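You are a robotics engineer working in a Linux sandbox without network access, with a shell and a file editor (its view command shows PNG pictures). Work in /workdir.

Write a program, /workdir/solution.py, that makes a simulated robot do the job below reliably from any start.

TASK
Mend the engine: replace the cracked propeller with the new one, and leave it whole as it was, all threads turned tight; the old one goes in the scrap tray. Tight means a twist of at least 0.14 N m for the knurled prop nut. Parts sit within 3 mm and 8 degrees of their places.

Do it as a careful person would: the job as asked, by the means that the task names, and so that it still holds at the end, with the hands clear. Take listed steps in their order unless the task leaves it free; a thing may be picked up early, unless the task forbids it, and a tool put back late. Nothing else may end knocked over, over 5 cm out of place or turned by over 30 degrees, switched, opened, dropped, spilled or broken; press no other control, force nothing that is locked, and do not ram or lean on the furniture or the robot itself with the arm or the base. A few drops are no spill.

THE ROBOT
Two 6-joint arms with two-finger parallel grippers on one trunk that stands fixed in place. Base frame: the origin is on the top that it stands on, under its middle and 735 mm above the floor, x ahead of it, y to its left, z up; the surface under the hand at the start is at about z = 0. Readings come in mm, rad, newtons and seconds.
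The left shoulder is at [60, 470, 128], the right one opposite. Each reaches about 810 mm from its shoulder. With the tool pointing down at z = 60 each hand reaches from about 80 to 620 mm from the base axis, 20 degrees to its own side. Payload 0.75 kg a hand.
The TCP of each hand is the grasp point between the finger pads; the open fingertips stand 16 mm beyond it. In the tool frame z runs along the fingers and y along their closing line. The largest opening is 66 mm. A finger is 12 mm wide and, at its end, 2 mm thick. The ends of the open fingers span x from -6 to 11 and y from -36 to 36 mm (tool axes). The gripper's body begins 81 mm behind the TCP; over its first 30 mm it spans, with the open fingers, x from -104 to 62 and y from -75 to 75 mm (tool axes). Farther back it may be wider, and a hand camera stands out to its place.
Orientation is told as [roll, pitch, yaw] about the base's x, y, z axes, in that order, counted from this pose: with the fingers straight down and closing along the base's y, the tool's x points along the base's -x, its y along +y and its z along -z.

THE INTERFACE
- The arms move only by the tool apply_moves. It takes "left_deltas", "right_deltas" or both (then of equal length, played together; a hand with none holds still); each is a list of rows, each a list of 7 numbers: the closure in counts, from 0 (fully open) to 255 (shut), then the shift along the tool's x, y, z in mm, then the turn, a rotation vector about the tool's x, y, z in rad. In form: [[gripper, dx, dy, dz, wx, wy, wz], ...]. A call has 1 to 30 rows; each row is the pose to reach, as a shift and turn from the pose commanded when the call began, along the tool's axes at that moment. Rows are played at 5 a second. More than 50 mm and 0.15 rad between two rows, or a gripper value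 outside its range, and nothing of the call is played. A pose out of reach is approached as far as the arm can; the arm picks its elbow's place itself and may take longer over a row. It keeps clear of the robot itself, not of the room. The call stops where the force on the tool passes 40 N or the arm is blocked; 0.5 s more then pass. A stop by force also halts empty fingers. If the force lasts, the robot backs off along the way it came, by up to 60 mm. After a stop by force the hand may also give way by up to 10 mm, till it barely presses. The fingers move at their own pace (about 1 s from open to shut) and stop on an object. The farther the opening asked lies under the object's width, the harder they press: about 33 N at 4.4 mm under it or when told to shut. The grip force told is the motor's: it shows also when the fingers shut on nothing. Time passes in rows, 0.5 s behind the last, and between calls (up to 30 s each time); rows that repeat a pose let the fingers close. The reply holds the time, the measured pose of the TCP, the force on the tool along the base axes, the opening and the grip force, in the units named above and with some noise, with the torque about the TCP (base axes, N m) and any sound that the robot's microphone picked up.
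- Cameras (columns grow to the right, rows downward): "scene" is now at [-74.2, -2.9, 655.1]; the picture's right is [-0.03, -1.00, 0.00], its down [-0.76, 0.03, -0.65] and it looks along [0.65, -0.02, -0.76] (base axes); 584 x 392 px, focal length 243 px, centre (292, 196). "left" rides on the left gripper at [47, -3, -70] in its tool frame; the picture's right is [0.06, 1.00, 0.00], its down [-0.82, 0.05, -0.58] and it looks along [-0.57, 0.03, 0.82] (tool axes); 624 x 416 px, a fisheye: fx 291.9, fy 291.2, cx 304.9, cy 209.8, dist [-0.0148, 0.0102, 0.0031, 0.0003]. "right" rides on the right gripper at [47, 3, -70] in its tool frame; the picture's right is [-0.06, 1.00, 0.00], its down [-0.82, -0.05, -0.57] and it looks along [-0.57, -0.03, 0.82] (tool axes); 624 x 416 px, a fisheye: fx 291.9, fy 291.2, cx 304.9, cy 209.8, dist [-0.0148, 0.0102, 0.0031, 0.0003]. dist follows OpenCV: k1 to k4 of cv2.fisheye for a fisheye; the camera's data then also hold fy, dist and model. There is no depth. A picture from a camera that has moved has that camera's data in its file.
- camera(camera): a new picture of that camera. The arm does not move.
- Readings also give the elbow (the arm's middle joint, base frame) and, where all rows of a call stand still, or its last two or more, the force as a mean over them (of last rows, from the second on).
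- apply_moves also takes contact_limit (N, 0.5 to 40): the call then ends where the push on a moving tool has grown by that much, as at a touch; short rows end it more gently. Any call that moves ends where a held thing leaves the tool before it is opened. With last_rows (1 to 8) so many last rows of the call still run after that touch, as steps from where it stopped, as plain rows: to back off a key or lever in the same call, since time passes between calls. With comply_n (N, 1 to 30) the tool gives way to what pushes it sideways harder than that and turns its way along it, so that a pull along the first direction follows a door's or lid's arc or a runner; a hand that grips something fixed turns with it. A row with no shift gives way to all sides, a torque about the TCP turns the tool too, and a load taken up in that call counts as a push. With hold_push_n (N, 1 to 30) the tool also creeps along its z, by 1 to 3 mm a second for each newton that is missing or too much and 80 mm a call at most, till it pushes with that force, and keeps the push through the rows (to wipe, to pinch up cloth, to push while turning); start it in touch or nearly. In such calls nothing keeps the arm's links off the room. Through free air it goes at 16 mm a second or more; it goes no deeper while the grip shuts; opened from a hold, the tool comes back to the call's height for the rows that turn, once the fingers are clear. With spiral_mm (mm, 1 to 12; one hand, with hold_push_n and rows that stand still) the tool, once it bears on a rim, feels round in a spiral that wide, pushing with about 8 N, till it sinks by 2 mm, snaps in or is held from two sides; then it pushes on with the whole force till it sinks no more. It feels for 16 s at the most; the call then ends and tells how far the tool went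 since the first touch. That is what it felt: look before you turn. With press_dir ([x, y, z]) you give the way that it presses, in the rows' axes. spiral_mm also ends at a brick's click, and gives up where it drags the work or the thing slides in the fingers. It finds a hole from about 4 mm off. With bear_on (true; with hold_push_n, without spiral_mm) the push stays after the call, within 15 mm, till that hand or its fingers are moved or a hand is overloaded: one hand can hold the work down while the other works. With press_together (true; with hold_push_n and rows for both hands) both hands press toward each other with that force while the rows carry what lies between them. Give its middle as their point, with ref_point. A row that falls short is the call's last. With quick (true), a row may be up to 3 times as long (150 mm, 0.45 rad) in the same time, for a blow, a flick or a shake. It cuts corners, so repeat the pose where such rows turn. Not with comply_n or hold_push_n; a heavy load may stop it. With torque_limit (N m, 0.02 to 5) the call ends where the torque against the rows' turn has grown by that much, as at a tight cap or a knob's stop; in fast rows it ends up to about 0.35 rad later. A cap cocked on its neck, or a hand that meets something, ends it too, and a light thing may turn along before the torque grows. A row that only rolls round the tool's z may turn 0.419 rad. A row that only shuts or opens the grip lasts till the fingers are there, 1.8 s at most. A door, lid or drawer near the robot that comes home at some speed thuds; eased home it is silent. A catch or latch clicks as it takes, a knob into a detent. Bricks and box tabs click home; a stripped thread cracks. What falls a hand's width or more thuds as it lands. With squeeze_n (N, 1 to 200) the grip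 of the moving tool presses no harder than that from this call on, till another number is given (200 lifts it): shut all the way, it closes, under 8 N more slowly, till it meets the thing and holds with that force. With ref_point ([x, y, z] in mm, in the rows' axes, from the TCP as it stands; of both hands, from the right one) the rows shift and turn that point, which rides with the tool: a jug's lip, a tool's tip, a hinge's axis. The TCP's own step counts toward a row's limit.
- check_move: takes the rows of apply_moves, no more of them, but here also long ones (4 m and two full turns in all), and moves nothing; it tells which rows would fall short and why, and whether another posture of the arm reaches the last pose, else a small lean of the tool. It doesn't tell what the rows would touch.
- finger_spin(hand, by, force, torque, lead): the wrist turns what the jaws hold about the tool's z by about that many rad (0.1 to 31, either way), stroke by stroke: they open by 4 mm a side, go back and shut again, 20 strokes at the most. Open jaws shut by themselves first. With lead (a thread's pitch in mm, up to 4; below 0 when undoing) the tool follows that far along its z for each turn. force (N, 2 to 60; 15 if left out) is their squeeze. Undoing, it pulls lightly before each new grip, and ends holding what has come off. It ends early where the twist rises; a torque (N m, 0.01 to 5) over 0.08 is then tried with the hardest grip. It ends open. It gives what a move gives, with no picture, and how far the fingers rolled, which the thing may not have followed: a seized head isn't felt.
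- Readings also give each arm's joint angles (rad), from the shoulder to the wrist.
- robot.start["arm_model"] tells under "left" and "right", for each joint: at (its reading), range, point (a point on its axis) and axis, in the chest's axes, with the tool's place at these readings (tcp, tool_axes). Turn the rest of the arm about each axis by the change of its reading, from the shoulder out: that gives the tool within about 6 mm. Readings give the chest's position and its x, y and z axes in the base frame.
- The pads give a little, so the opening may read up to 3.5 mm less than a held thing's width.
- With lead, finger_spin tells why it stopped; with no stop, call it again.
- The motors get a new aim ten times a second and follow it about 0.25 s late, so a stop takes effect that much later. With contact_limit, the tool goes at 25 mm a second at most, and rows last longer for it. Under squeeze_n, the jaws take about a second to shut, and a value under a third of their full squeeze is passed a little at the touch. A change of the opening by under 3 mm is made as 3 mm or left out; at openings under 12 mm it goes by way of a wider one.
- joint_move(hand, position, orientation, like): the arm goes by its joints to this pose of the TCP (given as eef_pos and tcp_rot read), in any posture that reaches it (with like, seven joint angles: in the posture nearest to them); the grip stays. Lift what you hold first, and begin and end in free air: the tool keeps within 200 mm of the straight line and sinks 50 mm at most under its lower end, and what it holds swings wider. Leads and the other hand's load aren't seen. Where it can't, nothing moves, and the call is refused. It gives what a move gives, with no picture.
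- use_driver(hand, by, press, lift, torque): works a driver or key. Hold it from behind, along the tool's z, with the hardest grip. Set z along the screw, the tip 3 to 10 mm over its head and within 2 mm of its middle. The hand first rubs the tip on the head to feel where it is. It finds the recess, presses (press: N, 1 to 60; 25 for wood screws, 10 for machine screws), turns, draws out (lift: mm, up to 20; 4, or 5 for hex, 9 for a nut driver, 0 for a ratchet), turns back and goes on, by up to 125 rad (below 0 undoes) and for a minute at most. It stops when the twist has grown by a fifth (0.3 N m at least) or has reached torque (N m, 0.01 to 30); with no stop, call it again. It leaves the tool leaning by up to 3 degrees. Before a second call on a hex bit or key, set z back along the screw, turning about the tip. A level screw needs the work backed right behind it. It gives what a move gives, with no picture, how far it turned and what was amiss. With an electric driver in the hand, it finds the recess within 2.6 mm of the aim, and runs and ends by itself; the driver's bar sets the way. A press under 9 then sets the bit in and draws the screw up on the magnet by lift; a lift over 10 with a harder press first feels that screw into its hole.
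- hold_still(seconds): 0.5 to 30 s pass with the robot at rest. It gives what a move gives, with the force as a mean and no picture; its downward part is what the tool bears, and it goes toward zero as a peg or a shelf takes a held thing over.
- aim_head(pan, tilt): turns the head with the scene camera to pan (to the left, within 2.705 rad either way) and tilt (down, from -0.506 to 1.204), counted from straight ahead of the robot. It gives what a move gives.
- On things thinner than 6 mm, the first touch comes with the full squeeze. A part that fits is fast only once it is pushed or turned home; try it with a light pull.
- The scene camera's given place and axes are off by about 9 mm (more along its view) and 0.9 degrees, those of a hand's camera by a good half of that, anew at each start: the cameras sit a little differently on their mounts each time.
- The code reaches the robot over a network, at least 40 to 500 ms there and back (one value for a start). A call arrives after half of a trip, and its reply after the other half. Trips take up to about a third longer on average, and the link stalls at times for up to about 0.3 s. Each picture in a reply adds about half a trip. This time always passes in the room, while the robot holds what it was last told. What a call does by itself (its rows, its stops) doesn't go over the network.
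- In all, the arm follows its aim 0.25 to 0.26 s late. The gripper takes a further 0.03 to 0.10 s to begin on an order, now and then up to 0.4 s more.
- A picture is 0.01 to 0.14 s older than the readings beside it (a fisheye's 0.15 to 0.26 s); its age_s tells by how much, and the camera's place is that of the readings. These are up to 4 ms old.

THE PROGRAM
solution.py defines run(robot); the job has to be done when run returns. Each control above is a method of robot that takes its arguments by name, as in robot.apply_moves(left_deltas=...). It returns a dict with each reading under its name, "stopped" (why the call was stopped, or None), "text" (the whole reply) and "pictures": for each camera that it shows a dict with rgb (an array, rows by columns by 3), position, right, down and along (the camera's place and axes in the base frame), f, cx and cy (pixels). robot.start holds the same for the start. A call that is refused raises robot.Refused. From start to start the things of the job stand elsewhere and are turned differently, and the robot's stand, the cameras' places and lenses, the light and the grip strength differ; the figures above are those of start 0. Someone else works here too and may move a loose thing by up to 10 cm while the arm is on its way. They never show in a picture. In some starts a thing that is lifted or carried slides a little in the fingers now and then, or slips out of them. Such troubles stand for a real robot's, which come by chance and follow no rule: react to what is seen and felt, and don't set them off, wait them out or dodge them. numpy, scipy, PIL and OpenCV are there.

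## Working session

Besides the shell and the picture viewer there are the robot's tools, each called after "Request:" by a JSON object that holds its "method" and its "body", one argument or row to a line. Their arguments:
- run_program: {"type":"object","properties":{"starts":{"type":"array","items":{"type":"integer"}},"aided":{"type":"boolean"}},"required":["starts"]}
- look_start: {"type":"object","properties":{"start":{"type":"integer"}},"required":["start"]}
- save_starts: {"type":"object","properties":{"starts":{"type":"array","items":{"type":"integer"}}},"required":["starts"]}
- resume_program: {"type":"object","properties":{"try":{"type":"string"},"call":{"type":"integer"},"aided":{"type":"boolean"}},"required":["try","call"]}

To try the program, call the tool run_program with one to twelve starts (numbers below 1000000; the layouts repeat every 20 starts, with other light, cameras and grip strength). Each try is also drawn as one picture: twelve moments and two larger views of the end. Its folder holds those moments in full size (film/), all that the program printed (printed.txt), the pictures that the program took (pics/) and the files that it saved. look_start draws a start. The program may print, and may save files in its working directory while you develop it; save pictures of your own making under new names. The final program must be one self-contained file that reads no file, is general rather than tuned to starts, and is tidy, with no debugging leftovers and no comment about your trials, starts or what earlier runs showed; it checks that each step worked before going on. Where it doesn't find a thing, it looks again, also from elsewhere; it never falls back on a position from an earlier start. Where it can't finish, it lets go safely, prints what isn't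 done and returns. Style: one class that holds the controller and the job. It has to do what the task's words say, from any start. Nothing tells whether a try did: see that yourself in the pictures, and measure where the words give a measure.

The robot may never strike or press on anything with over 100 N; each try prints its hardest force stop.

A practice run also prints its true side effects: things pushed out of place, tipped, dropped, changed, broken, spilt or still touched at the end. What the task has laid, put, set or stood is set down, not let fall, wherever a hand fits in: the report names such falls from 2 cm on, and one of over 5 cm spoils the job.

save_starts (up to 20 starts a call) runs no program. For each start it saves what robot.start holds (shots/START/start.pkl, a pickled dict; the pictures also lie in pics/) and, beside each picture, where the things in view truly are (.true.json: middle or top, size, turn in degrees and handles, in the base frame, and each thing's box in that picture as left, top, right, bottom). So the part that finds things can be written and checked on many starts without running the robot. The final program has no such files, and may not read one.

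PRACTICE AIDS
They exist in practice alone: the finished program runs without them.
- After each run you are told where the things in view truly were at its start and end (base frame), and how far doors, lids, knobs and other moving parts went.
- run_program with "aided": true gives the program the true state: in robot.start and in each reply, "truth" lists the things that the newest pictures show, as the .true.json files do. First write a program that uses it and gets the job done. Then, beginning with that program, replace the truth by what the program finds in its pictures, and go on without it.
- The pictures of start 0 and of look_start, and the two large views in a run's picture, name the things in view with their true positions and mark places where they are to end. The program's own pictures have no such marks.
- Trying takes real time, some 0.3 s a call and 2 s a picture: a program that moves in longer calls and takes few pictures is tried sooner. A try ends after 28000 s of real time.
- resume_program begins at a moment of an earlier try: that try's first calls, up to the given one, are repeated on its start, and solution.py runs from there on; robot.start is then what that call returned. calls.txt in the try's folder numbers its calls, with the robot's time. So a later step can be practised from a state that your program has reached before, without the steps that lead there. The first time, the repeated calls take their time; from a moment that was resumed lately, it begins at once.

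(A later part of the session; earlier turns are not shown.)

```bash
cd /workdir; sed -n 1,480p core.py
```

```text
"""Replace the cracked propeller of a model engine with a two-armed robot.

All work is planned in the frame of the teal board (origin under its middle, mm).
The outline and grid of its mat give the true pose of a hand camera in every
picture, and the finger outlines give the place of that camera on the hand.
"""
from itertools import product
from types import SimpleNamespace as Record

import cv2
import numpy as np
from scipy.spatial.transform import Rotation

JOINTS = [0, 1, 3, 4, 5, 6]
DOWN = np.diag([-1.0, 1.0, -1.0])
UP = np.array([0.0, 0.0, 1.0])
WIDEST = 66.0
TIP = 16.0

MAT_Z = 12.0
MAT_HALF = np.array([147.0, 347.0])
MAT_GRID = (np.arange(-120, 131, 50) * 294 / 300, np.arange(-325, 326, 50) * 694 / 700)
EDGE_BLEED_PX = 0.35

# Three outline edges of a finger, two points each: tool x, distance behind the pad, tool z.
FINGER_EDGES = np.array([[[-2.96, 0.15, 12.0], [-19.69, 4.91, -33.0]],
                         [[1.5, -0.05, 16.0], [7.0, -0.05, 16.0]],
                         [[8.19, 2.30, 15.0], [13.31, 12.75, -10.0]]])

# Sections of a blade: radius, half its width, how far its edges lie above and below its middle.
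BLADE = [(13, 5.2, 2.6), (25, 7.6, 4.0), (40, 9.6, 3.5), (55, 10.8, 3.2), (70, 10.4, 2.5), (85, 9.2, 1.9),
         (100, 7.0, 1.1), (108, 5.4, 0.8), (114, 1.2, 0.0)]


# Heights above the table, and the way the hands work over the engine.
SHAFT_TOP = 142.0
NUT_HOME = 126.0
TRAY_FLOOR = 16.0
PEG_Z = 20.0
TRANSIT_Z = 200.0
LEAN = 0.52
STROKE = 1.25 * np.pi
TIGHT = 0.23


class Setback(Exception):
    """A trouble after which the step can be tried again."""


class Failed(Exception):
    """A trouble that ends the job."""


# ---------------------------------------------------------------- geometry

def turn(vector):
    return Rotation.from_rotvec(vector).as_matrix()


def turn_vector(matrix):
    return Rotation.from_matrix(matrix).as_rotvec()


def unit(v):
    return v / np.linalg.norm(v, axis=-1, keepdims=True)


def skew(v):
    return np.cross(np.eye(3), v)


def upright(yaw):
    """Tool axes with the fingers straight down."""
    return turn(UP * yaw) @ DOWN


def leaning(yaw, lean):
    """Tool axes that close across blades at this yaw, and lean along them."""
    return turn(UP * yaw) @ turn([lean, 0, 0]) @ upright(np.pi / 2)


def yaw_of(pose):
    """The heading of a part that looks alike after half a turn."""
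    return np.arctan(pose[1][1, 0] / (pose[1][0, 0] + 1e-9))


def nearest_rotation(matrix):
    u, _, vt = np.linalg.svd(matrix)
    return u @ vt


def nudged(pose, twist):
    return pose[0] + twist[:3], turn(twist[3:6]) @ pose[1]


def twist_between(a, b):
    return np.r_[b[0] - a[0], turn_vector(b[1] @ a[1].T)]


def compose(a, b):
    return a[0] + a[1] @ b[0], a[1] @ b[1]


def inverse(a):
    return -a[1].T @ a[0], a[1].T


def yaw_between(a, b):
    return (yaw_of(b) - yaw_of(a) + np.pi / 2) % np.pi - np.pi / 2


def moved(a, b):
    """Whether two poses of a part differ by more than a hand can make up for on its way down."""
    return np.linalg.norm((a[0] - b[0])[:2]) > 4 or abs(yaw_between(a, b)) > 0.15


def lies_within(pose, other, half_x, half_y):
    return bool(other) and (np.abs(compose(inverse(other), pose)[0][:2]) < (half_x, half_y)).all()


def robust_fit(residuals, x, prior_cov, scale, rounds=5):
    """Gauss-Newton with Cauchy weights and a zero-mean prior; gives x, its covariance, residuals."""
    x = np.array(x, float)
    steps = np.sqrt(np.diag(prior_cov)) * 1e-3
    prior = np.linalg.inv(prior_cov)
    for _ in range(rounds):
        r = residuals(x)
        jac = np.stack([(residuals(x + s) - r) / s.max() for s in np.diag(steps)], 1)
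        weight = 1 / (scale ** 2 + r ** 2)
        cov = np.linalg.inv(jac.T @ (jac * weight[:, None]) + prior)
        x -= cov @ (jac.T @ (weight * r) + prior @ x)
    return x, cov, residuals(x)


def arm_geometry(model, chest):
    return Record(at=np.array(model["at"])[JOINTS], points=np.array(model["point"])[JOINTS] + chest,
                  axes=unit(np.array(model["axis"])[JOINTS]), range=np.array(model["range"])[JOINTS],
                  tool=(np.array(model["tcp"]) + chest, nearest_rotation(np.array(model["tool_axes"]).T)))


def forward(arm, q):
    """Tool pose, Jacobian and joint places at the joint angles q."""
    link, axes, points = (np.zeros(3), np.eye(3)), [], []
    for axis, point, angle in zip(arm.axes, arm.points, q - arm.at):
        axes.append(link[1] @ axis)
        points.append(link[1] @ point + link[0])
        rot = turn(axis * angle)
        link = compose(link, (point - rot @ point, rot))
    tool = compose(link, arm.tool)
    axes, points = np.array(axes), np.array(points)
    return tool, np.vstack([np.cross(axes, tool[0] - points).T, axes.T]), points


def joints_for(arm, pose, q):
    q = np.array(q, float)
    scale = np.array([1, 1, 1, 200, 200, 200.0])
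    for _ in range(40):
        tool, jac, _ = forward(arm, q)
        jac = jac * scale[:, None]
        step = np.linalg.solve(jac.T @ jac + 25 * np.eye(6), jac.T @ (twist_between(tool, pose) * scale))
        q += step * min(1, 0.25 / (np.abs(step).max() + 1e-12))
        q[2] = max(q[2], arm.range[2, 0])
        if np.abs(step).max() < 1e-4:
            break
    return q


# ---------------------------------------------------------------- cameras

def view_of(picture):
    axes = nearest_rotation(np.array([picture["right"], picture["down"], picture["along"]]).T)
    return Record(rgb=np.ascontiguousarray(picture["rgb"]), pose=(np.array(picture["position"], float), axes),
                  focal=np.array([picture["f"], picture.get("fy", picture["f"])]),
                  centre=np.array([picture["cx"], picture["cy"]]), dist=picture.get("dist"), fingers=())


def placed(view, pose):
    return Record(**{**vars(view), "pose": pose})


def lens_gain(view, angle):
    a2 = angle * angle
    k = view.dist
    return 1 + a2 * (k[0] + a2 * (k[1] + a2 * (k[2] + a2 * k[3])))


def project(view, points):
    q = (np.asarray(points, float) - view.pose[0]) @ view.pose[1]
    if view.dist is None:
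        return view.centre + view.focal * q[..., :2] / q[..., 2:]
    r = np.hypot(q[..., 0], q[..., 1]) + 1e-9
    angle = np.arctan2(r, q[..., 2])
    return view.centre + view.focal * q[..., :2] * (angle * lens_gain(view, angle) / r)[..., None]


def camera_rays(view, pixels):
    m = (np.asarray(pixels, float) - view.centre) / view.focal
    if view.dist is None:
        return unit(np.concatenate([m, np.ones_like(m[..., :1])], -1))
    bent = np.linalg.norm(m, axis=-1, keepdims=True) + 1e-9
    angle = bent
    for _ in range(5):
        angle = bent / lens_gain(view, angle)
    return np.concatenate([m * np.sin(angle) / bent, np.cos(angle)], -1)


def on_level(view, pixels, z):
    rays = camera_rays(view, pixels) @ view.pose[1].T
    return view.pose[0] + rays * ((z - view.pose[0][2]) / np.minimum(rays[..., 2], -1e-3))[..., None]


def sample(image, pixels):
    flat = pixels.reshape(len(pixels), -1, 2).astype(np.float32)
    values = cv2.remap(image, flat[..., 0], flat[..., 1], cv2.INTER_LINEAR)
    return values.reshape(pixels.shape[:-1] + image.shape[2:])


def colours(view):
    """Masks of the colours that matter, judged by ratios so that brightness does not count."""
    if not hasattr(view, "masks"):
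        r, g, b = np.moveaxis(cv2.GaussianBlur(view.rgb, (0, 0), 1.0).astype(np.float32) + 4, 2, 0)
        view.masks = Record(teal=(g > 1.12 * r) & (g > 0.72 * b) & (b > 0.6 * g) & (g > 22),
                            wood=(r > 1.08 * g) & (r < 1.9 * g) & (g > 1.05 * b) & (r > 60),
                            red=(r > 2.2 * g) & (r > 2.0 * b) & (r > 45))
    return view.masks


def morph(mask, operation, size):
    return cv2.morphologyEx(mask.astype(np.uint8), operation, np.ones((size, size), np.uint8)) > 0


def step_place(slope, offsets, peak):
    """Sub-sample place of a step from the top half of the slope's peak."""
    near = np.abs(np.arange(len(slope)) - peak) <= 6
    weight = np.clip(slope - 0.5 * slope[peak], 0, None) * near
    return weight @ offsets / weight.sum()


# ---------------------------------------------------------------- the mat as a calibration target

def line_errors(view, pose, rays, lines):
    """Pixel distances of rays from mat lines, each given as (axis, coordinate)."""
    world = rays @ pose[1].T
    axis = lines[:, 0].astype(int)
    across, drop = lines[:, 1] - pose[0][axis], pose[0][2] - MAT_Z
    return view.focal[0] * (world[np.arange(len(axis)), axis] * drop + world[:, 2] * across) / np.hypot(across, drop)


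def outline_fit(view, pose_of, cov):
    """Pull the camera onto the mat's outline from some centimetres off."""
    masks = colours(view)
    teal = morph(masks.teal, cv2.MORPH_OPEN, 5)
    rim = teal & ~morph(teal, cv2.MORPH_ERODE, 3) & morph(masks.wood, cv2.MORPH_DILATE, 7)
    pixels = np.argwhere(rim)[::2, ::-1].astype(float)
    rays = camera_rays(view, pixels)
    sides = np.array([(axis, sign * MAT_HALF[axis]) for axis in (0, 1) for sign in (1, -1)])
    x = np.zeros(len(cov))
    for gate, scale in ((55, 24), (45, 14), (30, 8), (18, 4), (8, 2), (5, 1.5)):
        pose = pose_of(x)
        points = on_level(placed(view, pose), pixels, MAT_Z)
        gaps = np.abs(points[:, [0, 0, 1, 1]] - sides[:, 1])
        stretch = np.maximum(1, ((points - pose[0]) ** 2).sum(1) / (350 * pose[0][2]))
        near = (gaps.min(1) < gate * stretch) & (np.abs(points[:, :2]) < MAT_HALF + 2 * gate).all(1)
        lines = sides[gaps.argmin(1)][near]
        x, _, _ = robust_fit(lambda x: line_errors(view, pose_of(x), rays[near], lines), x, cov / 4, scale, 3)
    return x


def mat_strips(view, image, pieces, half_width, half_length):
    across = np.linspace(-half_width, half_width, 41)
    along = np.linspace(-half_length, half_length, 25)
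    a, b = np.broadcast_arrays(pieces[:, 1, None, None] + across[:, None], pieces[:, 2, None, None] + along)
    first = pieces[:, 0, None, None] == 0
    points = np.stack([np.where(first, a, b), np.where(first, b, a), np.full_like(a, MAT_Z)], -1)
    return sample(image, project(view, points)), across, along


def mat_marks(view, reach):
    """Measure the grid lines and the outline near where they are expected; gives rays and lines."""
    masks = colours(view)
    if not hasattr(view, "mat_layers"):
        rgb = view.rgb.astype(np.float32)
        grey = np.log(rgb @ np.float32([0.35, 0.45, 0.2]) + 8)
        ridge = cv2.GaussianBlur(grey, (0, 0), 0.9) - cv2.GaussianBlur(grey, (0, 0), 2.5)
        view.mat_layers = np.dstack([ridge, morph(masks.teal, cv2.MORPH_ERODE, 7), rgb[..., 0],
                                     masks.wood * 1.0 - masks.teal]).astype(np.float32)
    found = []
    pieces = np.array([(axis, at, mid) for axis in (0, 1) for at in MAT_GRID[axis]
                       for mid in (MAT_GRID[1 - axis][1:] + MAT_GRID[1 - axis][:-1]) / 2])
    strips, across, along = mat_strips(view, view.mat_layers, pieces, reach, 22)
    for (axis, at, mid), strip in zip(pieces, strips):
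        clear = strip[..., 1].min(0) > 0.99
        if clear.sum() < 10:
            continue
        profile = strip[:, clear, 0].mean(1)
        k = profile.argmax()
        if 2 <= k < len(across) - 2 and profile[k] > 0.003:
            shift = (profile[k - 2] - profile[k + 2]) / (profile[k - 2] - 2 * profile[k] + profile[k + 2] - 1e-9)
            found.append((axis, at, mid + along[clear].mean(), across[k] + shift * (across[1] - across[0])))
    pieces = np.array([(axis, sign * MAT_HALF[axis], mid) for axis in (0, 1) for sign in (1, -1)
                       for mid in np.arange(22 - MAT_HALF[1 - axis], MAT_HALF[1 - axis] - 20, 25)])
    strips, across, _ = mat_strips(view, view.mat_layers, pieces, reach + 3, 12)
    for (axis, at, mid), strip in zip(pieces, strips):
        profile = strip.mean(1)[::int(np.sign(at))]
        slope = np.gradient(profile[:, 2])
        k = slope.argmax()
        if profile[:3, 3].mean() < -0.95 and profile[-3:, 3].mean() > 0.9 and 3 <= k < len(across) - 3:
            drop = view.pose[0][2] - MAT_Z
            side, far = at - view.pose[0][int(axis)], mid - view.pose[0][1 - int(axis)]
            mm_per_px = np.sqrt(side ** 2 + far ** 2 + drop ** 2) * np.hypot(side, drop) / drop / view.focal[0]
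            found.append((axis, at, mid, np.sign(at) * (step_place(slope, across, k) + EDGE_BLEED_PX * mm_per_px)))
    axis, at, mid, off = np.array(found).reshape(-1, 4).T
    points = np.c_[np.where(axis == 0, at + off, mid), np.where(axis == 0, mid, at + off), np.full_like(at, MAT_Z)]
    return unit((points - view.pose[0]) @ view.pose[1]), np.c_[axis, at]


def mat_fit(view, pose_of, cov, x):
    """Refine the camera on grid and outline; gives x, its covariance and how well it is supported."""
    for reach in (8, 5, 3.5):
        rays, lines = mat_marks(placed(view, pose_of(x)), reach)
        x, fitted, errors = robust_fit(lambda x: line_errors(view, pose_of(x), rays, lines), x, cov, reach / 10)
    good = np.abs(errors) < 0.4
    distinct = [len(np.unique(lines[good & (lines[:, 0] == axis), 1])) for axis in (0, 1)]
    support = good.sum() if min(distinct) >= 2 and good.sum() > 0.6 * len(good) else 0
    return x, fitted, support


# ---------------------------------------------------------------- the fingers as a calibration target

def finger_lines(opening):
    for side in (1, -1):
        for number, edge in enumerate(FINGER_EDGES):
            a, b = (edge + [0, opening / 2, 0]) * [1, side, 1]
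            yield a, b, np.array([1.0, 0, 0] if number == 2 else [0, -side, 0]), 5 if number == 1 else 14


def finger_marks(view, opening, reach):
    """Rays to the finger outlines near where they are expected, with the ends of each one's edge."""
    image = cv2.GaussianBlur(view.rgb.astype(np.float32), (0, 0), 0.7)
    offsets = np.arange(-reach - 3, reach + 3.01, 0.5)
    found = []
    for a, b, outward, count in finger_lines(opening):
        points = np.linspace(a, b, count)
        pixels = project(view, points)
        along = unit(project(view, points + (b - a) * 0.01) - pixels)
        normal = along[:, ::-1] * [1, -1]
        normal *= np.sign(((project(view, points + outward) - pixels) * normal).sum())
        grid = (pixels[:, None, None] + offsets[:, None, None] * normal[:, None, None]
                + np.arange(-2, 3)[:, None] * along[:, None, None])
        for pixel, way, profile in zip(pixels, normal, sample(image, grid).mean(2).max(2)):
            slope = np.gradient(profile)
            k = 6 + (slope / (profile + 10))[6:-6].argmax()
            if slope[k] > 2.5 and profile[k - 6] < 85:
                k += slope[k - 2:k + 3].argmax() - 2
                found.append(np.r_[camera_rays(view, pixel + way * step_place(slope, offsets, k)), a, b])
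    return np.array(found).reshape(-1, 9)


def finger_planes(mount, opening):
    """For each finger the outward normals, in camera axes, of the planes through its outline edges."""
    normals = []
    for a, b, outward, _ in finger_lines(opening):
        normal = unit(np.cross(a - mount[0], b - mount[0]))
        normals.append(normal * np.sign(normal @ outward) @ mount[1])
    return np.reshape(normals, (2, 3, 3))


def mount_fit(views, nominal):
    """The camera's true pose in the tool frame from (view, opening) pairs, and its support."""
    cov = np.diag(np.r_[[4.5] * 3, [0.007] * 3] ** 2)

    def errors(x, marks):
        place, axes = nudged(nominal, x)
        normals = unit(np.cross(marks[:, 3:6] - place, marks[:, 6:] - place))
        return views[0][0].focal[0] * ((marks[:, :3] @ axes.T) * normals).sum(1)

    best = (nominal, 0)
    for shift in [np.zeros(3), *(8 * np.eye(3)), *(-8 * np.eye(3))]:
        x = np.r_[shift, np.zeros(3)]
        for reach in (28, 14, 7, 4, 3):
            marks = np.vstack([finger_marks(placed(view, nudged(nominal, x)), opening, reach)
                               for view, opening in views])
            x, _, left_over = robust_fit(lambda x: errors(x, marks), x, cov, reach / 8)
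        support = (np.abs(left_over) < 0.4).sum() / (66 * len(views))
        if support > best[1]:
            best = (nudged(nominal, x), support)
        if support > 0.7:
            break
    return best


# ---------------------------------------------------------------- finding parts by their outlines

def lathe(*profile):
    """Points on a round solid from (radius, height) pairs."""
    a = np.linspace(0, 2 * np.pi, 60, endpoint=False)
    return np.vstack([np.c_[r * np.cos(a), r * np.sin(a), np.full_like(a, z)] for r, z in profile])


def slab(half_x, half_y, bottom, top):
    return np.array([(x, y, z) for x in (-half_x, half_x) for y in (-half_y, half_y) for z in (bottom, top)], float)


def propeller_solids():
    return [lathe((12.5, -0.3), (12.5, 11.9)),
            *(np.array([(side * edge * half, side * r, 6.4 - edge * dip) for r, half, dip in BLADE for edge in (1, -1)])
              for side in (1, -1))]


def cone_solids():
    """The dome of the spinner cone, and the two skirts between its slots for the blades."""
    dome = [(28 * (1 - s ** 1.75) ** 0.68, 25.3 + 42.8 * s) for s in np.sin(np.linspace(0, np.pi / 2, 14))]
    skirt = np.array([(28 * np.cos(a), 28 * np.sin(a), z) for a in np.radians(range(-60, 61, 6)) for z in (0, 17.7)])
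    return [lathe((28, 17.7), *dome), skirt, skirt * [-1, 1, 1]]


def make_part(name, solids, tint, waist, oblong=False, floor=MAT_Z, ring=False, **more):
    return Record(name=name, solids=solids, tint=tint, waist=waist, oblong=oblong, floor=floor, ring=ring,
                  pose=None, mounted=False, lost=False, misses=0, **more)


def tints(view):
    """Masks of the parts' colours by hue and saturation."""
    if not hasattr(view, "tints"):
        view.soft = cv2.GaussianBlur(view.rgb.astype(np.float32), (0, 0), 0.75)
        hue, saturation, value = np.moveaxis(cv2.cvtColor(view.soft + 1, cv2.COLOR_RGB2HSV), 2, 0)

        def band(low, high, least):
            return ((hue - low) % 360 < high - low) & (saturation > least) & (value > 14)

        teal = band(140, 215, 0.17)
        view.tints = {"teal": teal, "red": band(-25, 14, 0.3), "orange": band(17, 58, 0.38),
                      "brass": band(30, 135, 0.36), "grey": ~teal & (saturation < 0.3)}
    return view.tints


def in_sight(view, pixels, margin=2):
    """Which pixels lie in the picture and clear of the fingers."""
    rays = camera_rays(view, np.clip(pixels, 0, view.rgb.shape[1::-1]))
    seen = ((pixels > margin) & (pixels < np.array(view.rgb.shape[1::-1]) - 1 - margin)).all(-1) & (rays[..., 2] > 0.5)
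    for planes in view.fingers:
        seen &= (rays @ planes.T).max(-1) > 0.012
    return seen


def silhouette(view, cloud):
    """Evenly spaced points on the outline of a convex cloud, with the outline's direction at each."""
    rays = cloud - view.pose[0]
    ahead = unit(rays.mean(0))
    flat = (rays / (rays @ ahead)[:, None]) @ np.linalg.svd(ahead[None])[2][1:].T
    corners = cloud[cv2.convexHull(np.float32(1000 * flat), returnPoints=False).ravel()]
    sides = np.roll(corners, -1, 0) - corners
    pixels = project(view, corners)
    run = np.r_[0, np.linalg.norm(np.roll(pixels, -1, 0) - pixels, axis=1).cumsum()]
    at = np.interp(np.arange(0, run[-1] - 1e-3, max(3, run[-1] / 120)), run, np.arange(len(run)))
    side = at.astype(int)
    return corners[side] + sides[side] * (at - side)[:, None], unit(sides[side])


def outline_marks(view, shape, reach):
    """Rays to a shape's outline near where it is expected, each with a point and direction of its edge."""
    masks, found, count = tints(view), [], 0
    offsets = np.arange(-reach - 4, reach + 4.01, 0.5)
    outlines = [silhouette(view, cloud) for cloud in shape.solids]
    polygons = [np.float32(project(view, points)) for points, _ in outlines]
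    for cloud, (points, along), polygon in zip(shape.solids, outlines, polygons):
        pixels = project(view, points)
        shown = in_sight(view, pixels, 6)
        for other in polygons:
            if other is not polygon:
                shown &= [cv2.pointPolygonTest(other, tuple(pixel), True) < 0.3 for pixel in pixels]
        if not shown.any():
            continue
        count += shown.sum()
        points, along, pixels = points[shown], along[shown], pixels[shown]
        tangent = unit(project(view, points + 0.1 * along) - pixels)
        normal = tangent[:, ::-1] * [1, -1]
        outward = project(view, points + 0.01 * (points - cloud.mean(0))) - pixels
        normal *= np.sign((outward * normal).sum(1, keepdims=True))
        grid = (pixels[:, None, None] + offsets[:, None, None] * normal[:, None, None]
```

```bash
cd /workdir; sed -n 480,930p core.py
```

```text
        grid = (pixels[:, None, None] + offsets[:, None, None] * normal[:, None, None]
                + np.arange(-1, 2)[:, None] * tangent[:, None, None])
        slopes = np.gradient(sample(view.soft, grid).mean(2), axis=1)
        if shape.tint == "bright":
            slopes, gates = np.clip(-slopes.mean(2), 0, None), 1
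        else:
            slopes = np.linalg.norm(slopes, axis=2)
            inside = sample(np.float32(masks[shape.tint]), grid).mean(2)
            gates = np.array([np.correlate(row, [1] * 6 + [0] * 5 + [-1] * 6) > 4.2 for row in inside])
        for k, score in enumerate(gates * slopes[:, 8:-8] / (1 + (offsets[8:-8] / reach) ** 2)):
            if score.max() > (2 if shape.tint == "bright" else 1):
                pixel = pixels[k] + normal[k] * step_place(slopes[k], offsets, 8 + score.argmax())
                found.append(np.r_[camera_rays(view, pixel), points[k], along[k]])
    return np.array(found).reshape(-1, 9), count


def shape_fit(view, shape, guess, slack, reaches=(12, 7, 4, 3)):
    """Fit a shape's pose to its outline; gives the pose and the share of the outline that agrees."""
    def camera(x):
        return compose(inverse(nudged(guess, x)), view.pose)

    def errors(x):
        place, axes = camera(x)
        return view.focal[0] * ((marks[:, :3] @ axes.T) * unit(np.cross(marks[:, 3:6] - place, marks[:, 6:]))).sum(1)

    x = np.zeros(6)
    tints(view)
    for reach in reaches:
        marks, count = outline_marks(placed(view, camera(x)), shape, reach)
        if len(marks) < 10:
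            return guess, 0.0
        x, _, left_over = robust_fit(errors, x, np.diag(np.square(slack) + 1e-10), reach / 6, 3)
    return nudged(guess, x), (np.abs(left_over) < 1.2).sum() / max(count, 30)


def slots_turned(view, pose, most, unseen=0):
    """The cone's pose in a close view, turned until its skirts' ends match: by most degrees, by unseen if none show."""
    view = placed(view, compose(inverse(pose), view.pose))
    angles = np.radians(np.arange(360))
    normals = np.c_[np.cos(angles), np.sin(angles), 0 * angles]
    pixels = project(view, normals[:, None] * np.linspace(26, 27.3, 4)[:, None])
    red, green, _ = np.moveaxis(sample(view.rgb.astype(np.float32), pixels).mean(1), 1, 0)
    redness = (red - green) / (red + green + 20)
    facing = (unit((view.pose[0] - 27 * normals)[:, :2]) * normals[:, :2]).sum(1) > 0.2
    rise = sum(np.roll(redness, -k) - np.roll(redness, k) for k in (1, 2, 3)) * facing * in_sight(view, pixels[:, 0])
    turns = np.arange(-most, most + 1)
    scores = sum(rise[(turns + half - 60) % 360] - rise[(turns + half + 60) % 360] for half in (0, 180))
    return pose[0], pose[1] @ turn(UP * np.radians(turns[scores.argmax()] if scores.max() > 0.3 else unseen))


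def covers_mat(view, shape, pose):
    """Whether bare mat shows where the shape would be."""
    view = placed(view, compose(inverse(pose), view.pose))
    middle = shape.solids[0].mean(0)
    pixels = project(view, middle + 0.85 * (silhouette(view, shape.solids[0])[0] - middle))
    return (sample(np.float32(tints(view)["teal"]), pixels) * in_sight(view, pixels)).mean() > 0.06


def likely_places(view, part, z, cell=2.0):
    """Poses at which a part that stands at the height z best matches the patches of its colour."""
    xs, ys = np.arange(-260, 261, cell), np.arange(-440, 441, cell)
    x, y = np.meshgrid(xs, ys)
    pixels = project(view, np.stack([x, y, np.full_like(x, z + part.waist)], -1))
    evidence = np.float32((2 * sample(np.float32(tints(view)[part.tint]), pixels) - 1) * in_sight(view, pixels))
    half = int(max(np.linalg.norm(cloud[:, :2], axis=1).max() for cloud in part.solids) / cell) + 8
    yaws = np.arange(-np.pi / 2, np.pi / 2, np.pi / 45) if part.oblong else [yaw_of(part.pose) if part.pose else 0.0]
    scores = []
    for yaw in yaws:
        footprint = np.zeros((2 * half + 1,) * 2, np.uint8)
        for cloud in part.solids:
            corners = (cloud @ turn(UP * yaw).T)[:, :2] / cell + half
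            cv2.fillConvexPoly(footprint, cv2.convexHull(np.int32(corners.round())), 1)
        inner = footprint & ~morph(footprint, cv2.MORPH_ERODE, 15)
        around = morph(footprint, cv2.MORPH_DILATE, 11) & ~morph(footprint, cv2.MORPH_DILATE, 3)
        template = np.float32(inner / inner.sum() - around / around.sum())
        scores.append(cv2.filter2D(evidence, -1, template, borderType=cv2.BORDER_CONSTANT))
    best, which = np.max(scores, 0), np.argmax(scores, 0)
    best[(np.abs(x) > MAT_HALF[0] - 8) | (np.abs(y) > MAT_HALF[1] - 8)] = 0
    for _ in range(5):
        k = np.unravel_index(best.argmax(), best.shape)
        if best[k] > 0.6:
            yield np.array([x[k], y[k], z]), turn(UP * yaws[which[k]])
        best[np.hypot(x - x[k], y - y[k]) < max(25, 0.45 * half * cell)] = 0


class EngineJob:
    """Controller for both arms, and the repair itself."""

    def __init__(self, robot):
        self.robot = robot
        self.now = robot.start
        self.snapped = False
        self.board = (np.zeros(3), np.eye(3))
        chest = np.array(robot.start["chest position"])
        self.hands = {}
        for name, side in (("left", 1), ("right", -1)):
            hand = self.hands[name] = Record(name=name, side=side, grip=0, holding=None, hold=None, drag=5.0,
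                                             finger_views=[], overview=None)
            hand.arm = arm_geometry(robot.start["arm_model"][name], chest)
            hand.command = self.reading(hand)
            hand.nominal = hand.mount = compose(inverse(hand.command), view_of(robot.start["pictures"][name]).pose)
            hand.error = np.zeros(25)
            hand.error_cov = np.diag(np.r_[[0.02] * 6, [0.01] * 4, [5.0] * 3, [0.02] * 3,
                                           12, 12, 0.02, [0.5] * 3, [0.002] * 3] ** 2)
            hand.last_seen = hand.command
        self.left, self.right = self.hands.values()
        self.stand = make_part("engine", [slab(54.4, 74.4, 8, 11)], "grey", 11, True)
        self.tray = make_part("scrap tray", [slab(42, 136, 0, 23)], "grey", 20, True)
        self.backplate = make_part("backplate", [lathe((27.9, -1.5), (27.9, 0.1))], "bright", 0, seat=106.0)
        self.cone = make_part("spinner cone", cone_solids(), "red", 25, seat=106.0,
                              width=56.0, height=68.0, wide=66.0, grasp=(2.0, 10.5), spot=(-80, -280))
        self.nut = make_part("prop nut", [lathe((11.45, 0.7), (11.45, 12.4))], "brass", 10, ring=True, seat=134.0,
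                             width=23.0, height=13.0, wide=35.0, grasp=(0.0, 8.0), spot=(0, -230))
        self.washer = make_part("washer", [lathe((14.25, 0), (14.25, 5))], "red", 5, ring=True, seat=121.0,
                                width=29.0, height=5.0, wide=41.0, grasp=(3.0, 3.5), spot=(0, -290))
        self.old, self.new = (make_part(age + " propeller", propeller_solids(), "orange", 7, True, PEG_Z, seat=109.0,
                                        width=25.0, height=12.0, wide=39.0, grasp=(3.0, 7.0), spot=(-20, -220))
                              for age in ("cracked", "new"))
        self.parts = [self.cone, self.nut, self.washer, self.old, self.new]
        for part in self.parts:
            part.mounted = part is not self.new

    # ------------------------------------------------------------ where the hands truly are

    def reading(self, hand):
        axes = Rotation.from_euler("xyz", self.now[hand.name + "_tcp_rot"]).as_matrix() @ DOWN
        return np.array(self.now[hand.name + "_eef_pos"], float), axes

    def joints(self, hand):
        return np.array(self.now[hand.name + "_joint angles"])[JOINTS]

    def opening(self, hand):
        return self.now[hand.name + "_opening"]

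    def error_terms(self, hand, pose):
        """How joint offsets, sag, wrist offsets, the board's place and a local rest shift the tool."""
        _, jac, points = forward(hand.arm, joints_for(hand.arm, pose, self.joints(hand)))
        sag = [jac[:, joint] * np.cross(jac[3:, joint], load - points[joint])[2] / 300
               for joint, load in ((1, points[2]), (1, points[4]), (2, points[4]), (4, pose[0]))]
        wrist = np.kron(np.eye(2), turn(UP * np.arctan2(*(points[4] - points[0])[1::-1])))
        board = np.eye(6)[:, [0, 1, 5]]
        board[:3, 2] = np.cross(UP, pose[0] - self.board[0])
        terms = np.hstack([jac, np.array(sag).T, wrist, board, np.eye(6)])
        return np.kron(np.eye(2), self.board[1].T) @ terms

    def true_pose(self, hand, pose=None):
        """The tool's pose in the board frame for a pose as read (the present one by default)."""
        pose = self.reading(hand) if pose is None else pose
        return nudged(compose(inverse(self.board), pose), self.error_terms(hand, pose) @ hand.error)

    def as_read(self, hand, target):
        pose = compose(self.board, target)
        for _ in range(2):
            pose = compose(self.board, nudged(target, -self.error_terms(hand, pose) @ hand.error))
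        return pose

    def find_board(self, view):
        """Place the board frame from a scene picture; false if the mat does not show."""
        teal = morph(morph(colours(view).teal, cv2.MORPH_OPEN, 3), cv2.MORPH_CLOSE, 9)
        count, labels, stats, _ = cv2.connectedComponentsWithStats(teal.astype(np.uint8))
        if count < 2 or stats[1:, cv2.CC_STAT_AREA].max() < 1500:
            return False
        pixels = np.argwhere(labels == 1 + stats[1:, cv2.CC_STAT_AREA].argmax())[:, ::-1]
        corners = cv2.boxPoints(cv2.minAreaRect(on_level(view, pixels, MAT_Z)[:, :2].astype(np.float32)))
        short, long = sorted((corners[1] - corners[0], corners[2] - corners[1]), key=np.linalg.norm)
        if np.abs(np.linalg.norm([short, long], axis=1) / (2 * MAT_HALF) - 1).max() > 0.12:
            return False
        self.board = np.r_[corners.mean(0), 0.0], turn(UP * np.arctan(-long[0] / long[1]))
        return True

    def calibrate_mount(self, hand, view):
        hand.finger_views.append((view, self.opening(hand)))
        hand.mount, support = mount_fit(hand.finger_views, hand.nominal)
        return support > 0.5

    def locate(self, hand, view):
        """Give the view its true pose and learn the arm's errors from it; view.sure tells if that held."""
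        reading = self.reading(hand)
        change = twist_between(hand.last_seen, reading)
        way = np.linalg.norm(change[:3]) + 60 * np.linalg.norm(change[3:])
        hand.error_cov[-6:, -6:] += np.diag(np.r_[[0.3] * 3, [0.0012] * 3] ** 2) * (1 + way / 40)
        hand.last_seen = reading
        terms = self.error_terms(hand, reading)
        expected = self.true_pose(hand)
        cov = terms @ hand.error_cov @ terms.T

        def pose_of(x):
            return compose(nudged(expected, x), hand.mount)

        x, fitted, support = mat_fit(view, pose_of, cov, np.zeros(6))
        if support < 40 or np.trace(cov[3:, 3:]) > 0.02 ** 2:
            wide = cov + np.diag(np.r_[[4.0] * 3, [0.02] * 3] ** 2)
            other = mat_fit(view, pose_of, cov, outline_fit(view, pose_of, wide))
            if other[2] > support:
                x, fitted, support = other
        view.support, view.surprise = support, x
        view.sure = support >= 12
        if view.sure:
            gain = hand.error_cov @ terms.T @ np.linalg.inv(cov)
            hand.error += gain @ x
            hand.error_cov -= gain @ (cov - fitted) @ gain.T
        view.tool = self.true_pose(hand)
        view.pose = compose(view.tool, hand.mount)
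        view.fingers = finger_planes(hand.mount, self.opening(hand))
        return view

    def picture(self, camera):
        return view_of(self.robot.camera(camera=camera)["pictures"][camera])

    def look(self, hand):
        return self.locate(hand, self.picture(hand.name))

    # ------------------------------------------------------------ where the things are

    def on_shaft(self, z):
        return np.r_[self.stand.pose[0][:2], z], turn(UP * yaw_of(self.stand.pose))

    def see_engine(self, view):
        """Place the engine by its base plate, and its shaft by the cone or the backplate."""
        crown = self.cone if self.cone.mounted else self.backplate

        def settle_on(guess, least_crown, least_plate):
            pose, support = shape_fit(view, crown, (np.r_[guess[0][:2], crown.seat], guess[1]),
                                      [2, 2, 0, 0, 0, 0], (7, 4, 3, 2.5))
            centred = np.r_[pose[0][:2], MAT_Z], guess[1]
            plate, agreed = shape_fit(view, self.stand, centred, [0.7, 0.7, 0, 0, 0, 0.06])
            if support < least_crown or agreed < least_plate or covers_mat(view, self.stand, plate):
                return False
            self.stand.pose = centred[0], (plate if agreed > 0.3 else guess)[1]
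            return True

        if self.stand.pose and settle_on(self.stand.pose, 0.33, 0.12):
            return True
        return any(settle_on(shape_fit(view, self.stand, guess, [8, 8, 0, 0, 0, 0.08])[0], 0.48, 0.35)
                   for guess in likely_places(view, self.stand, MAT_Z))

    def see_mounted(self, part, view):
        """Measure the engine, and a part on its shaft."""
        if not self.see_engine(view):
            return False
        guess = self.on_shaft(part.pose[0][2] if part.pose else part.seat)
        fits = [shape_fit(view, part, nudged(guess, np.r_[0, 0, 0, 0, 0, yaw]), [0.6, 0.6, 4, 0, 0, 0.1 * part.oblong])
                for yaw in ((0, 0.15, -0.15) if part.oblong else (0,))]
        pose, support = max(fits, key=lambda fit: fit[1])
        if support < 0.35 or np.linalg.norm(pose[0][:2] - self.stand.pose[0][:2]) > 2.5:
            return False
        part.pose = pose
        return True

    def see_loose(self, part, view):
        """Measure a thing on the mat, near its last place or anywhere else."""
        twin = self.old if part is self.new else self.new if part is self.old else None

        def fit(guess):
            pose, support = shape_fit(view, part, guess, [8, 8, 4 * (part.floor > MAT_Z), 0, 0, 0.08 * part.oblong])
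            wrong = covers_mat(view, part, pose) if part is self.tray else twin and lies_within(pose, twin.pose, 20, 90)
            return pose, 0 if wrong else support

        enough = 0.25 if part is self.tray else 0.5
        pose, support = fit(part.pose) if part.pose else (None, 0)
        if support < enough:
            pose, support = max(map(fit, likely_places(view, part, part.floor)), key=lambda f: f[1], default=(None, 0))
            enough = max(enough, 0.4)
        if support >= enough:
            part.pose = pose
        return support >= enough

    def see(self, part, view):
        """Measure a thing in a view; one that has slipped may be on the shaft or on the mat."""
        if not view.sure:
            return False
        if part is self.stand:
            return self.see_engine(view)
        for part.mounted in (True, False) if part.lost else (part.mounted,):
            if self.see_mounted(part, view) if part.mounted else self.see_loose(part, view):
                part.lost = False
                return True
        return False

    def see_held(self, hand, view):
        """Measure how the held part sits between the fingers."""
        part, near = hand.holding, Record(**{**vars(view), "pose": hand.mount, "fingers": ()})
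        slack = [6, 1, 6, 0.015, 0.06, 0.03 * part.oblong]
        best = (hand.hold, 0.0)
        for x, z in ((0, 0), (5, 4), (-5, 4), (5, -5), (-5, -5), (0, 10)):
            guess = nudged(hand.hold, np.r_[x, -hand.hold[0][1] * 0.5, z, 0, 0, 0])
            best = max(best, shape_fit(near, part, guess, slack, (24, 14, 8, 4, 3)), key=lambda fit: fit[1])
            if best[1] > 0.5:
                break
        if best[1] < 0.3:
            raise Setback("cannot make out the %s in the fingers" % part.name)
        hand.hold = best[0]
        if part is self.cone:
            hand.hold = slots_turned(near, shape_fit(near, part, slots_turned(near, hand.hold, 15), slack, (4, 3))[0], 4)

    def lookouts(self, hand, part):
        """Tool poses from which to look for a thing: over its last place first, then over the whole mat."""
        known = self.stand.pose if part.mounted else part.pose
        if known:
            yield np.r_[known[0][:2] + [0, 45 * hand.side], TRANSIT_Z + 20], self.working_axes(hand)
        for x, y, yaw in ((-30, 130, np.pi / 2), (60, 200, np.pi / 2), (-70, 260, np.pi / 2),
                          (-40, 100, 0), (-40, 250, 0)):
            yield np.array([x, y * hand.side, TRANSIT_Z + 45]), upright(yaw)

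    def find(self, hand, part):
        """Look for a thing from where the hand is, then from elsewhere."""
        if self.see(part, self.look(hand)):
            return
        for place, axes in self.lookouts(hand, part):
            self.travel(hand, place, axes)
            if self.see(part, self.look(hand)):
                return
        raise Failed("the %s is not to be seen" % part.name)

    def take_overview(self, hand):
        """Look at the hand's half of the mat as a whole."""
        self.travel(hand, np.array([-10, 170 * hand.side - 105, TRANSIT_Z + 30]), upright(np.pi / 2))
        hand.overview = self.look(hand)

    def free_spot(self, hand, part):
        """A bare place on the mat where the hand can put a part down and fetch it."""
        if not hand.overview:
            self.take_overview(hand)
        view = hand.overview
        spots = np.array([(x, y * hand.side, MAT_Z) for x in range(-100, 101, 10) for y in range(70, 311, 10)])
        needed = np.vstack([*part.solids, *(lathe((r, 0)) for r in range(4, int(part.width / 2) + 22, 6))]) * [1, 1, 0]
        pixels = project(view, spots[:, None] + needed)
        bare = (sample(np.float32(tints(view)["teal"]), pixels) * in_sight(view, pixels)).mean(1) > 0.997
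        for other in self.loose_parts(part):
            bare &= np.linalg.norm(spots - other.pose[0], axis=1) > (part.width + other.width) / 2 + 34
        for spot in sorted(spots[bare], key=lambda spot: np.hypot(spot[0] - part.spot[0], abs(spot[1]) + part.spot[1])):
            tool = spot + UP * TIP, upright(np.pi / 2)
            if self.crowding(tool, part) == 0 and self.reaches(hand, tool):
                return spot
        raise Failed("there is no free place for the %s" % part.name)

    def loose_parts(self, but):
        return [part for part in self.parts if part is not but and part.pose and not part.mounted]

    def crowding(self, tool, part):
        """How deep the engine and the other parts reach into the room that the gripper needs at a part."""
        engine = np.vstack([lathe((80, 10), (80, 50), (70, 90), (30, 130), (0, 160)),
                            *(np.linspace([0, -114, z], [0, 114, z], 20) for z in (30, 70, 108))])
        things = [(engine, self.stand.pose), *((np.vstack(other.solids), other.pose) for other in self.loose_parts(part))]
        x, y, z = ((np.vstack([cloud @ pose[1].T + pose[0] for cloud, pose in things]) - tool[0]) @ tool[1]).T
        body = np.min([x + 118, 76 - x, 88 - np.abs(y), -66 - z], 0)
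        fingers = np.min([x + 20 - 0.37 * z, 22 - 0.2 * z - x, part.wide / 2 + 16 - 0.45 * z - np.abs(y), 22 - z], 0)
        return max(0, body.max(), fingers.max())

    def joints_at(self, hand, pose):
        """The joint angles for a pose as read, with the wrist's roll inside one turn."""
        q = joints_for(hand.arm, pose, self.joints(hand))
        q[5] = (q[5] + np.pi) % (2 * np.pi) - np.pi
        return q

    def reaches(self, hand, tool):
        pose = self.as_read(hand, tool)
        q = self.joints_at(hand, pose)
        within = ((q > hand.arm.range[:, 0] + 0.1) & (q < hand.arm.range[:, 1] - 0.1)).all()
        return within and np.linalg.norm(forward(hand.arm, q)[0][0] - pose[0]) < 1

    # ------------------------------------------------------------ moving

    def send(self, hand, rows, **options):
        """Play rows of shifts and turns; gives why the call was stopped, or None."""
        rows = [[hand.grip, *map(float, row)] for row in rows]
        self.now = self.robot.apply_moves(**{hand.name + "_deltas": rows}, **options)
        self.snapped |= "snap" in self.now["text"]
        stopped, last = self.now["stopped"], np.array(rows[-1][1:])
        hand.command = self.reading(hand) if stopped else compose(hand.command, (last[:3], turn(last[3:])))
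        if hand.holding and self.opening(hand) < hand.holding.width - 10:
            part, hand.holding = hand.holding, None
            part.pose, part.lost = None, True
            raise Setback("the %s slipped out of the fingers" % part.name)
        return stopped

    def play(self, hand, goal, step=30.0):
        """Move the command along a straight line to a pose as read."""
        while True:
            shift = hand.command[1].T @ (goal[0] - hand.command[0])
            spin = turn_vector(hand.command[1].T @ goal[1])
            count = int(max(1, np.ceil(np.linalg.norm(shift) / step), np.ceil(np.linalg.norm(spin) / 0.13)))
            shares = np.arange(1, min(count, 29) + 1) / count
            stopped = self.send(hand, np.r_[shares, shares[-1]][:, None] * np.r_[shift, spin])
            if stopped:
                raise Setback("the %s arm was stopped: %s" % (hand.name, stopped))
            if count <= 29:
                return

    def move(self, hand, place, axes):
        self.play(hand, self.as_read(hand, (np.array(place, float), axes)), 20.0 if hand.holding else 30.0)

    def nudge(self, hand, shift, spin=(0, 0, 0)):
        """Shift and turn the command by a little, along the board's axes."""
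        self.play(hand, nudged(hand.command, np.r_[self.board[1] @ shift, self.board[1] @ spin]), 4.0)

    def roll(self, hand, angle, pace=0.4, **options):
        """Roll the hand about its own axis, clockwise as seen from behind."""
        count = int(np.ceil(abs(angle) / pace))
        return self.send(hand, [[0, 0, 0, 0, 0, angle * min(i / count, 1)] for i in range(1, count + 2)], **options)

    def set_grip(self, hand, opening):
        hand.grip = int(round(255 * (1 - opening / WIDEST)))
        self.send(hand, np.zeros((4, 6)))
        return self.opening(hand)

    def working_axes(self, hand, yaw=0.0):
        """Tool axes that close across blades at this yaw; the left hand leans to reach the shaft."""
        return leaning(yaw, -LEAN * (hand is self.left))

    def travel(self, hand, place, axes):
        """Go to a tool pose by a way above the engine, rolling the wrist the way that it has room for."""
        here, now_axes = self.true_pose(hand)
        if np.linalg.norm(here[:2] - place[:2]) > 25 or np.linalg.norm(turn_vector(axes @ now_axes.T)) > 0.2:
            if here[2] < TRANSIT_Z - 20:
                self.move(hand, np.r_[here[:2], TRANSIT_Z], now_axes)
            above = np.r_[place[:2], max(place[2], TRANSIT_Z)]
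            q = self.joints(hand)
            roll = self.joints_at(hand, self.as_read(hand, (above, axes)))[5] - q[5]
            if abs(roll) > 2:
                self.play(hand, forward(hand.arm, q + np.eye(6)[5] * roll / 2)[0])
            self.move(hand, above, axes)
            if place[2] >= TRANSIT_Z:
                return
        self.move(hand, place, axes)

    def point_of(self, hand, point):
        place, axes = self.true_pose(hand)
        return place + axes @ point

    def steer(self, hand, point, goal, axes, rise, gain=0.5):
        """One step of the command: up or down by rise, and toward the goal's vertical and the wanted axes."""
        miss, spin = (goal - self.point_of(hand, point))[:2], turn_vector(axes @ self.true_pose(hand)[1].T)
        if np.linalg.norm(miss) > 35 or np.linalg.norm(spin) > 0.45:
            raise Setback("the %s hand is off its mark" % hand.name)
        if np.linalg.norm(hand.command[0] - self.reading(hand)[0]) > 60:
            raise Setback("the %s hand does not follow" % hand.name)
        self.nudge(hand, np.r_[gain * miss, rise], 0.5 * spin * (np.linalg.norm(spin) > 0.012))

    def push(self, hand):
        """The upward force on the tool beyond what the joints' friction shows on the way down."""
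        return self.now[hand.name + "_force"][2] - hand.drag

    def lower(self, hand, point, goal, axes, touch=None):
        """Lower a point of the tool to the goal in corrected steps; false if it came to rest on something.

        The joints' friction shows as a force too, so a light rest counts only from the height touch down.
        """
        touch = goal[2] + 4 if touch is None else touch
        free, ahead = [], 0.0
        for _ in range(100):
```

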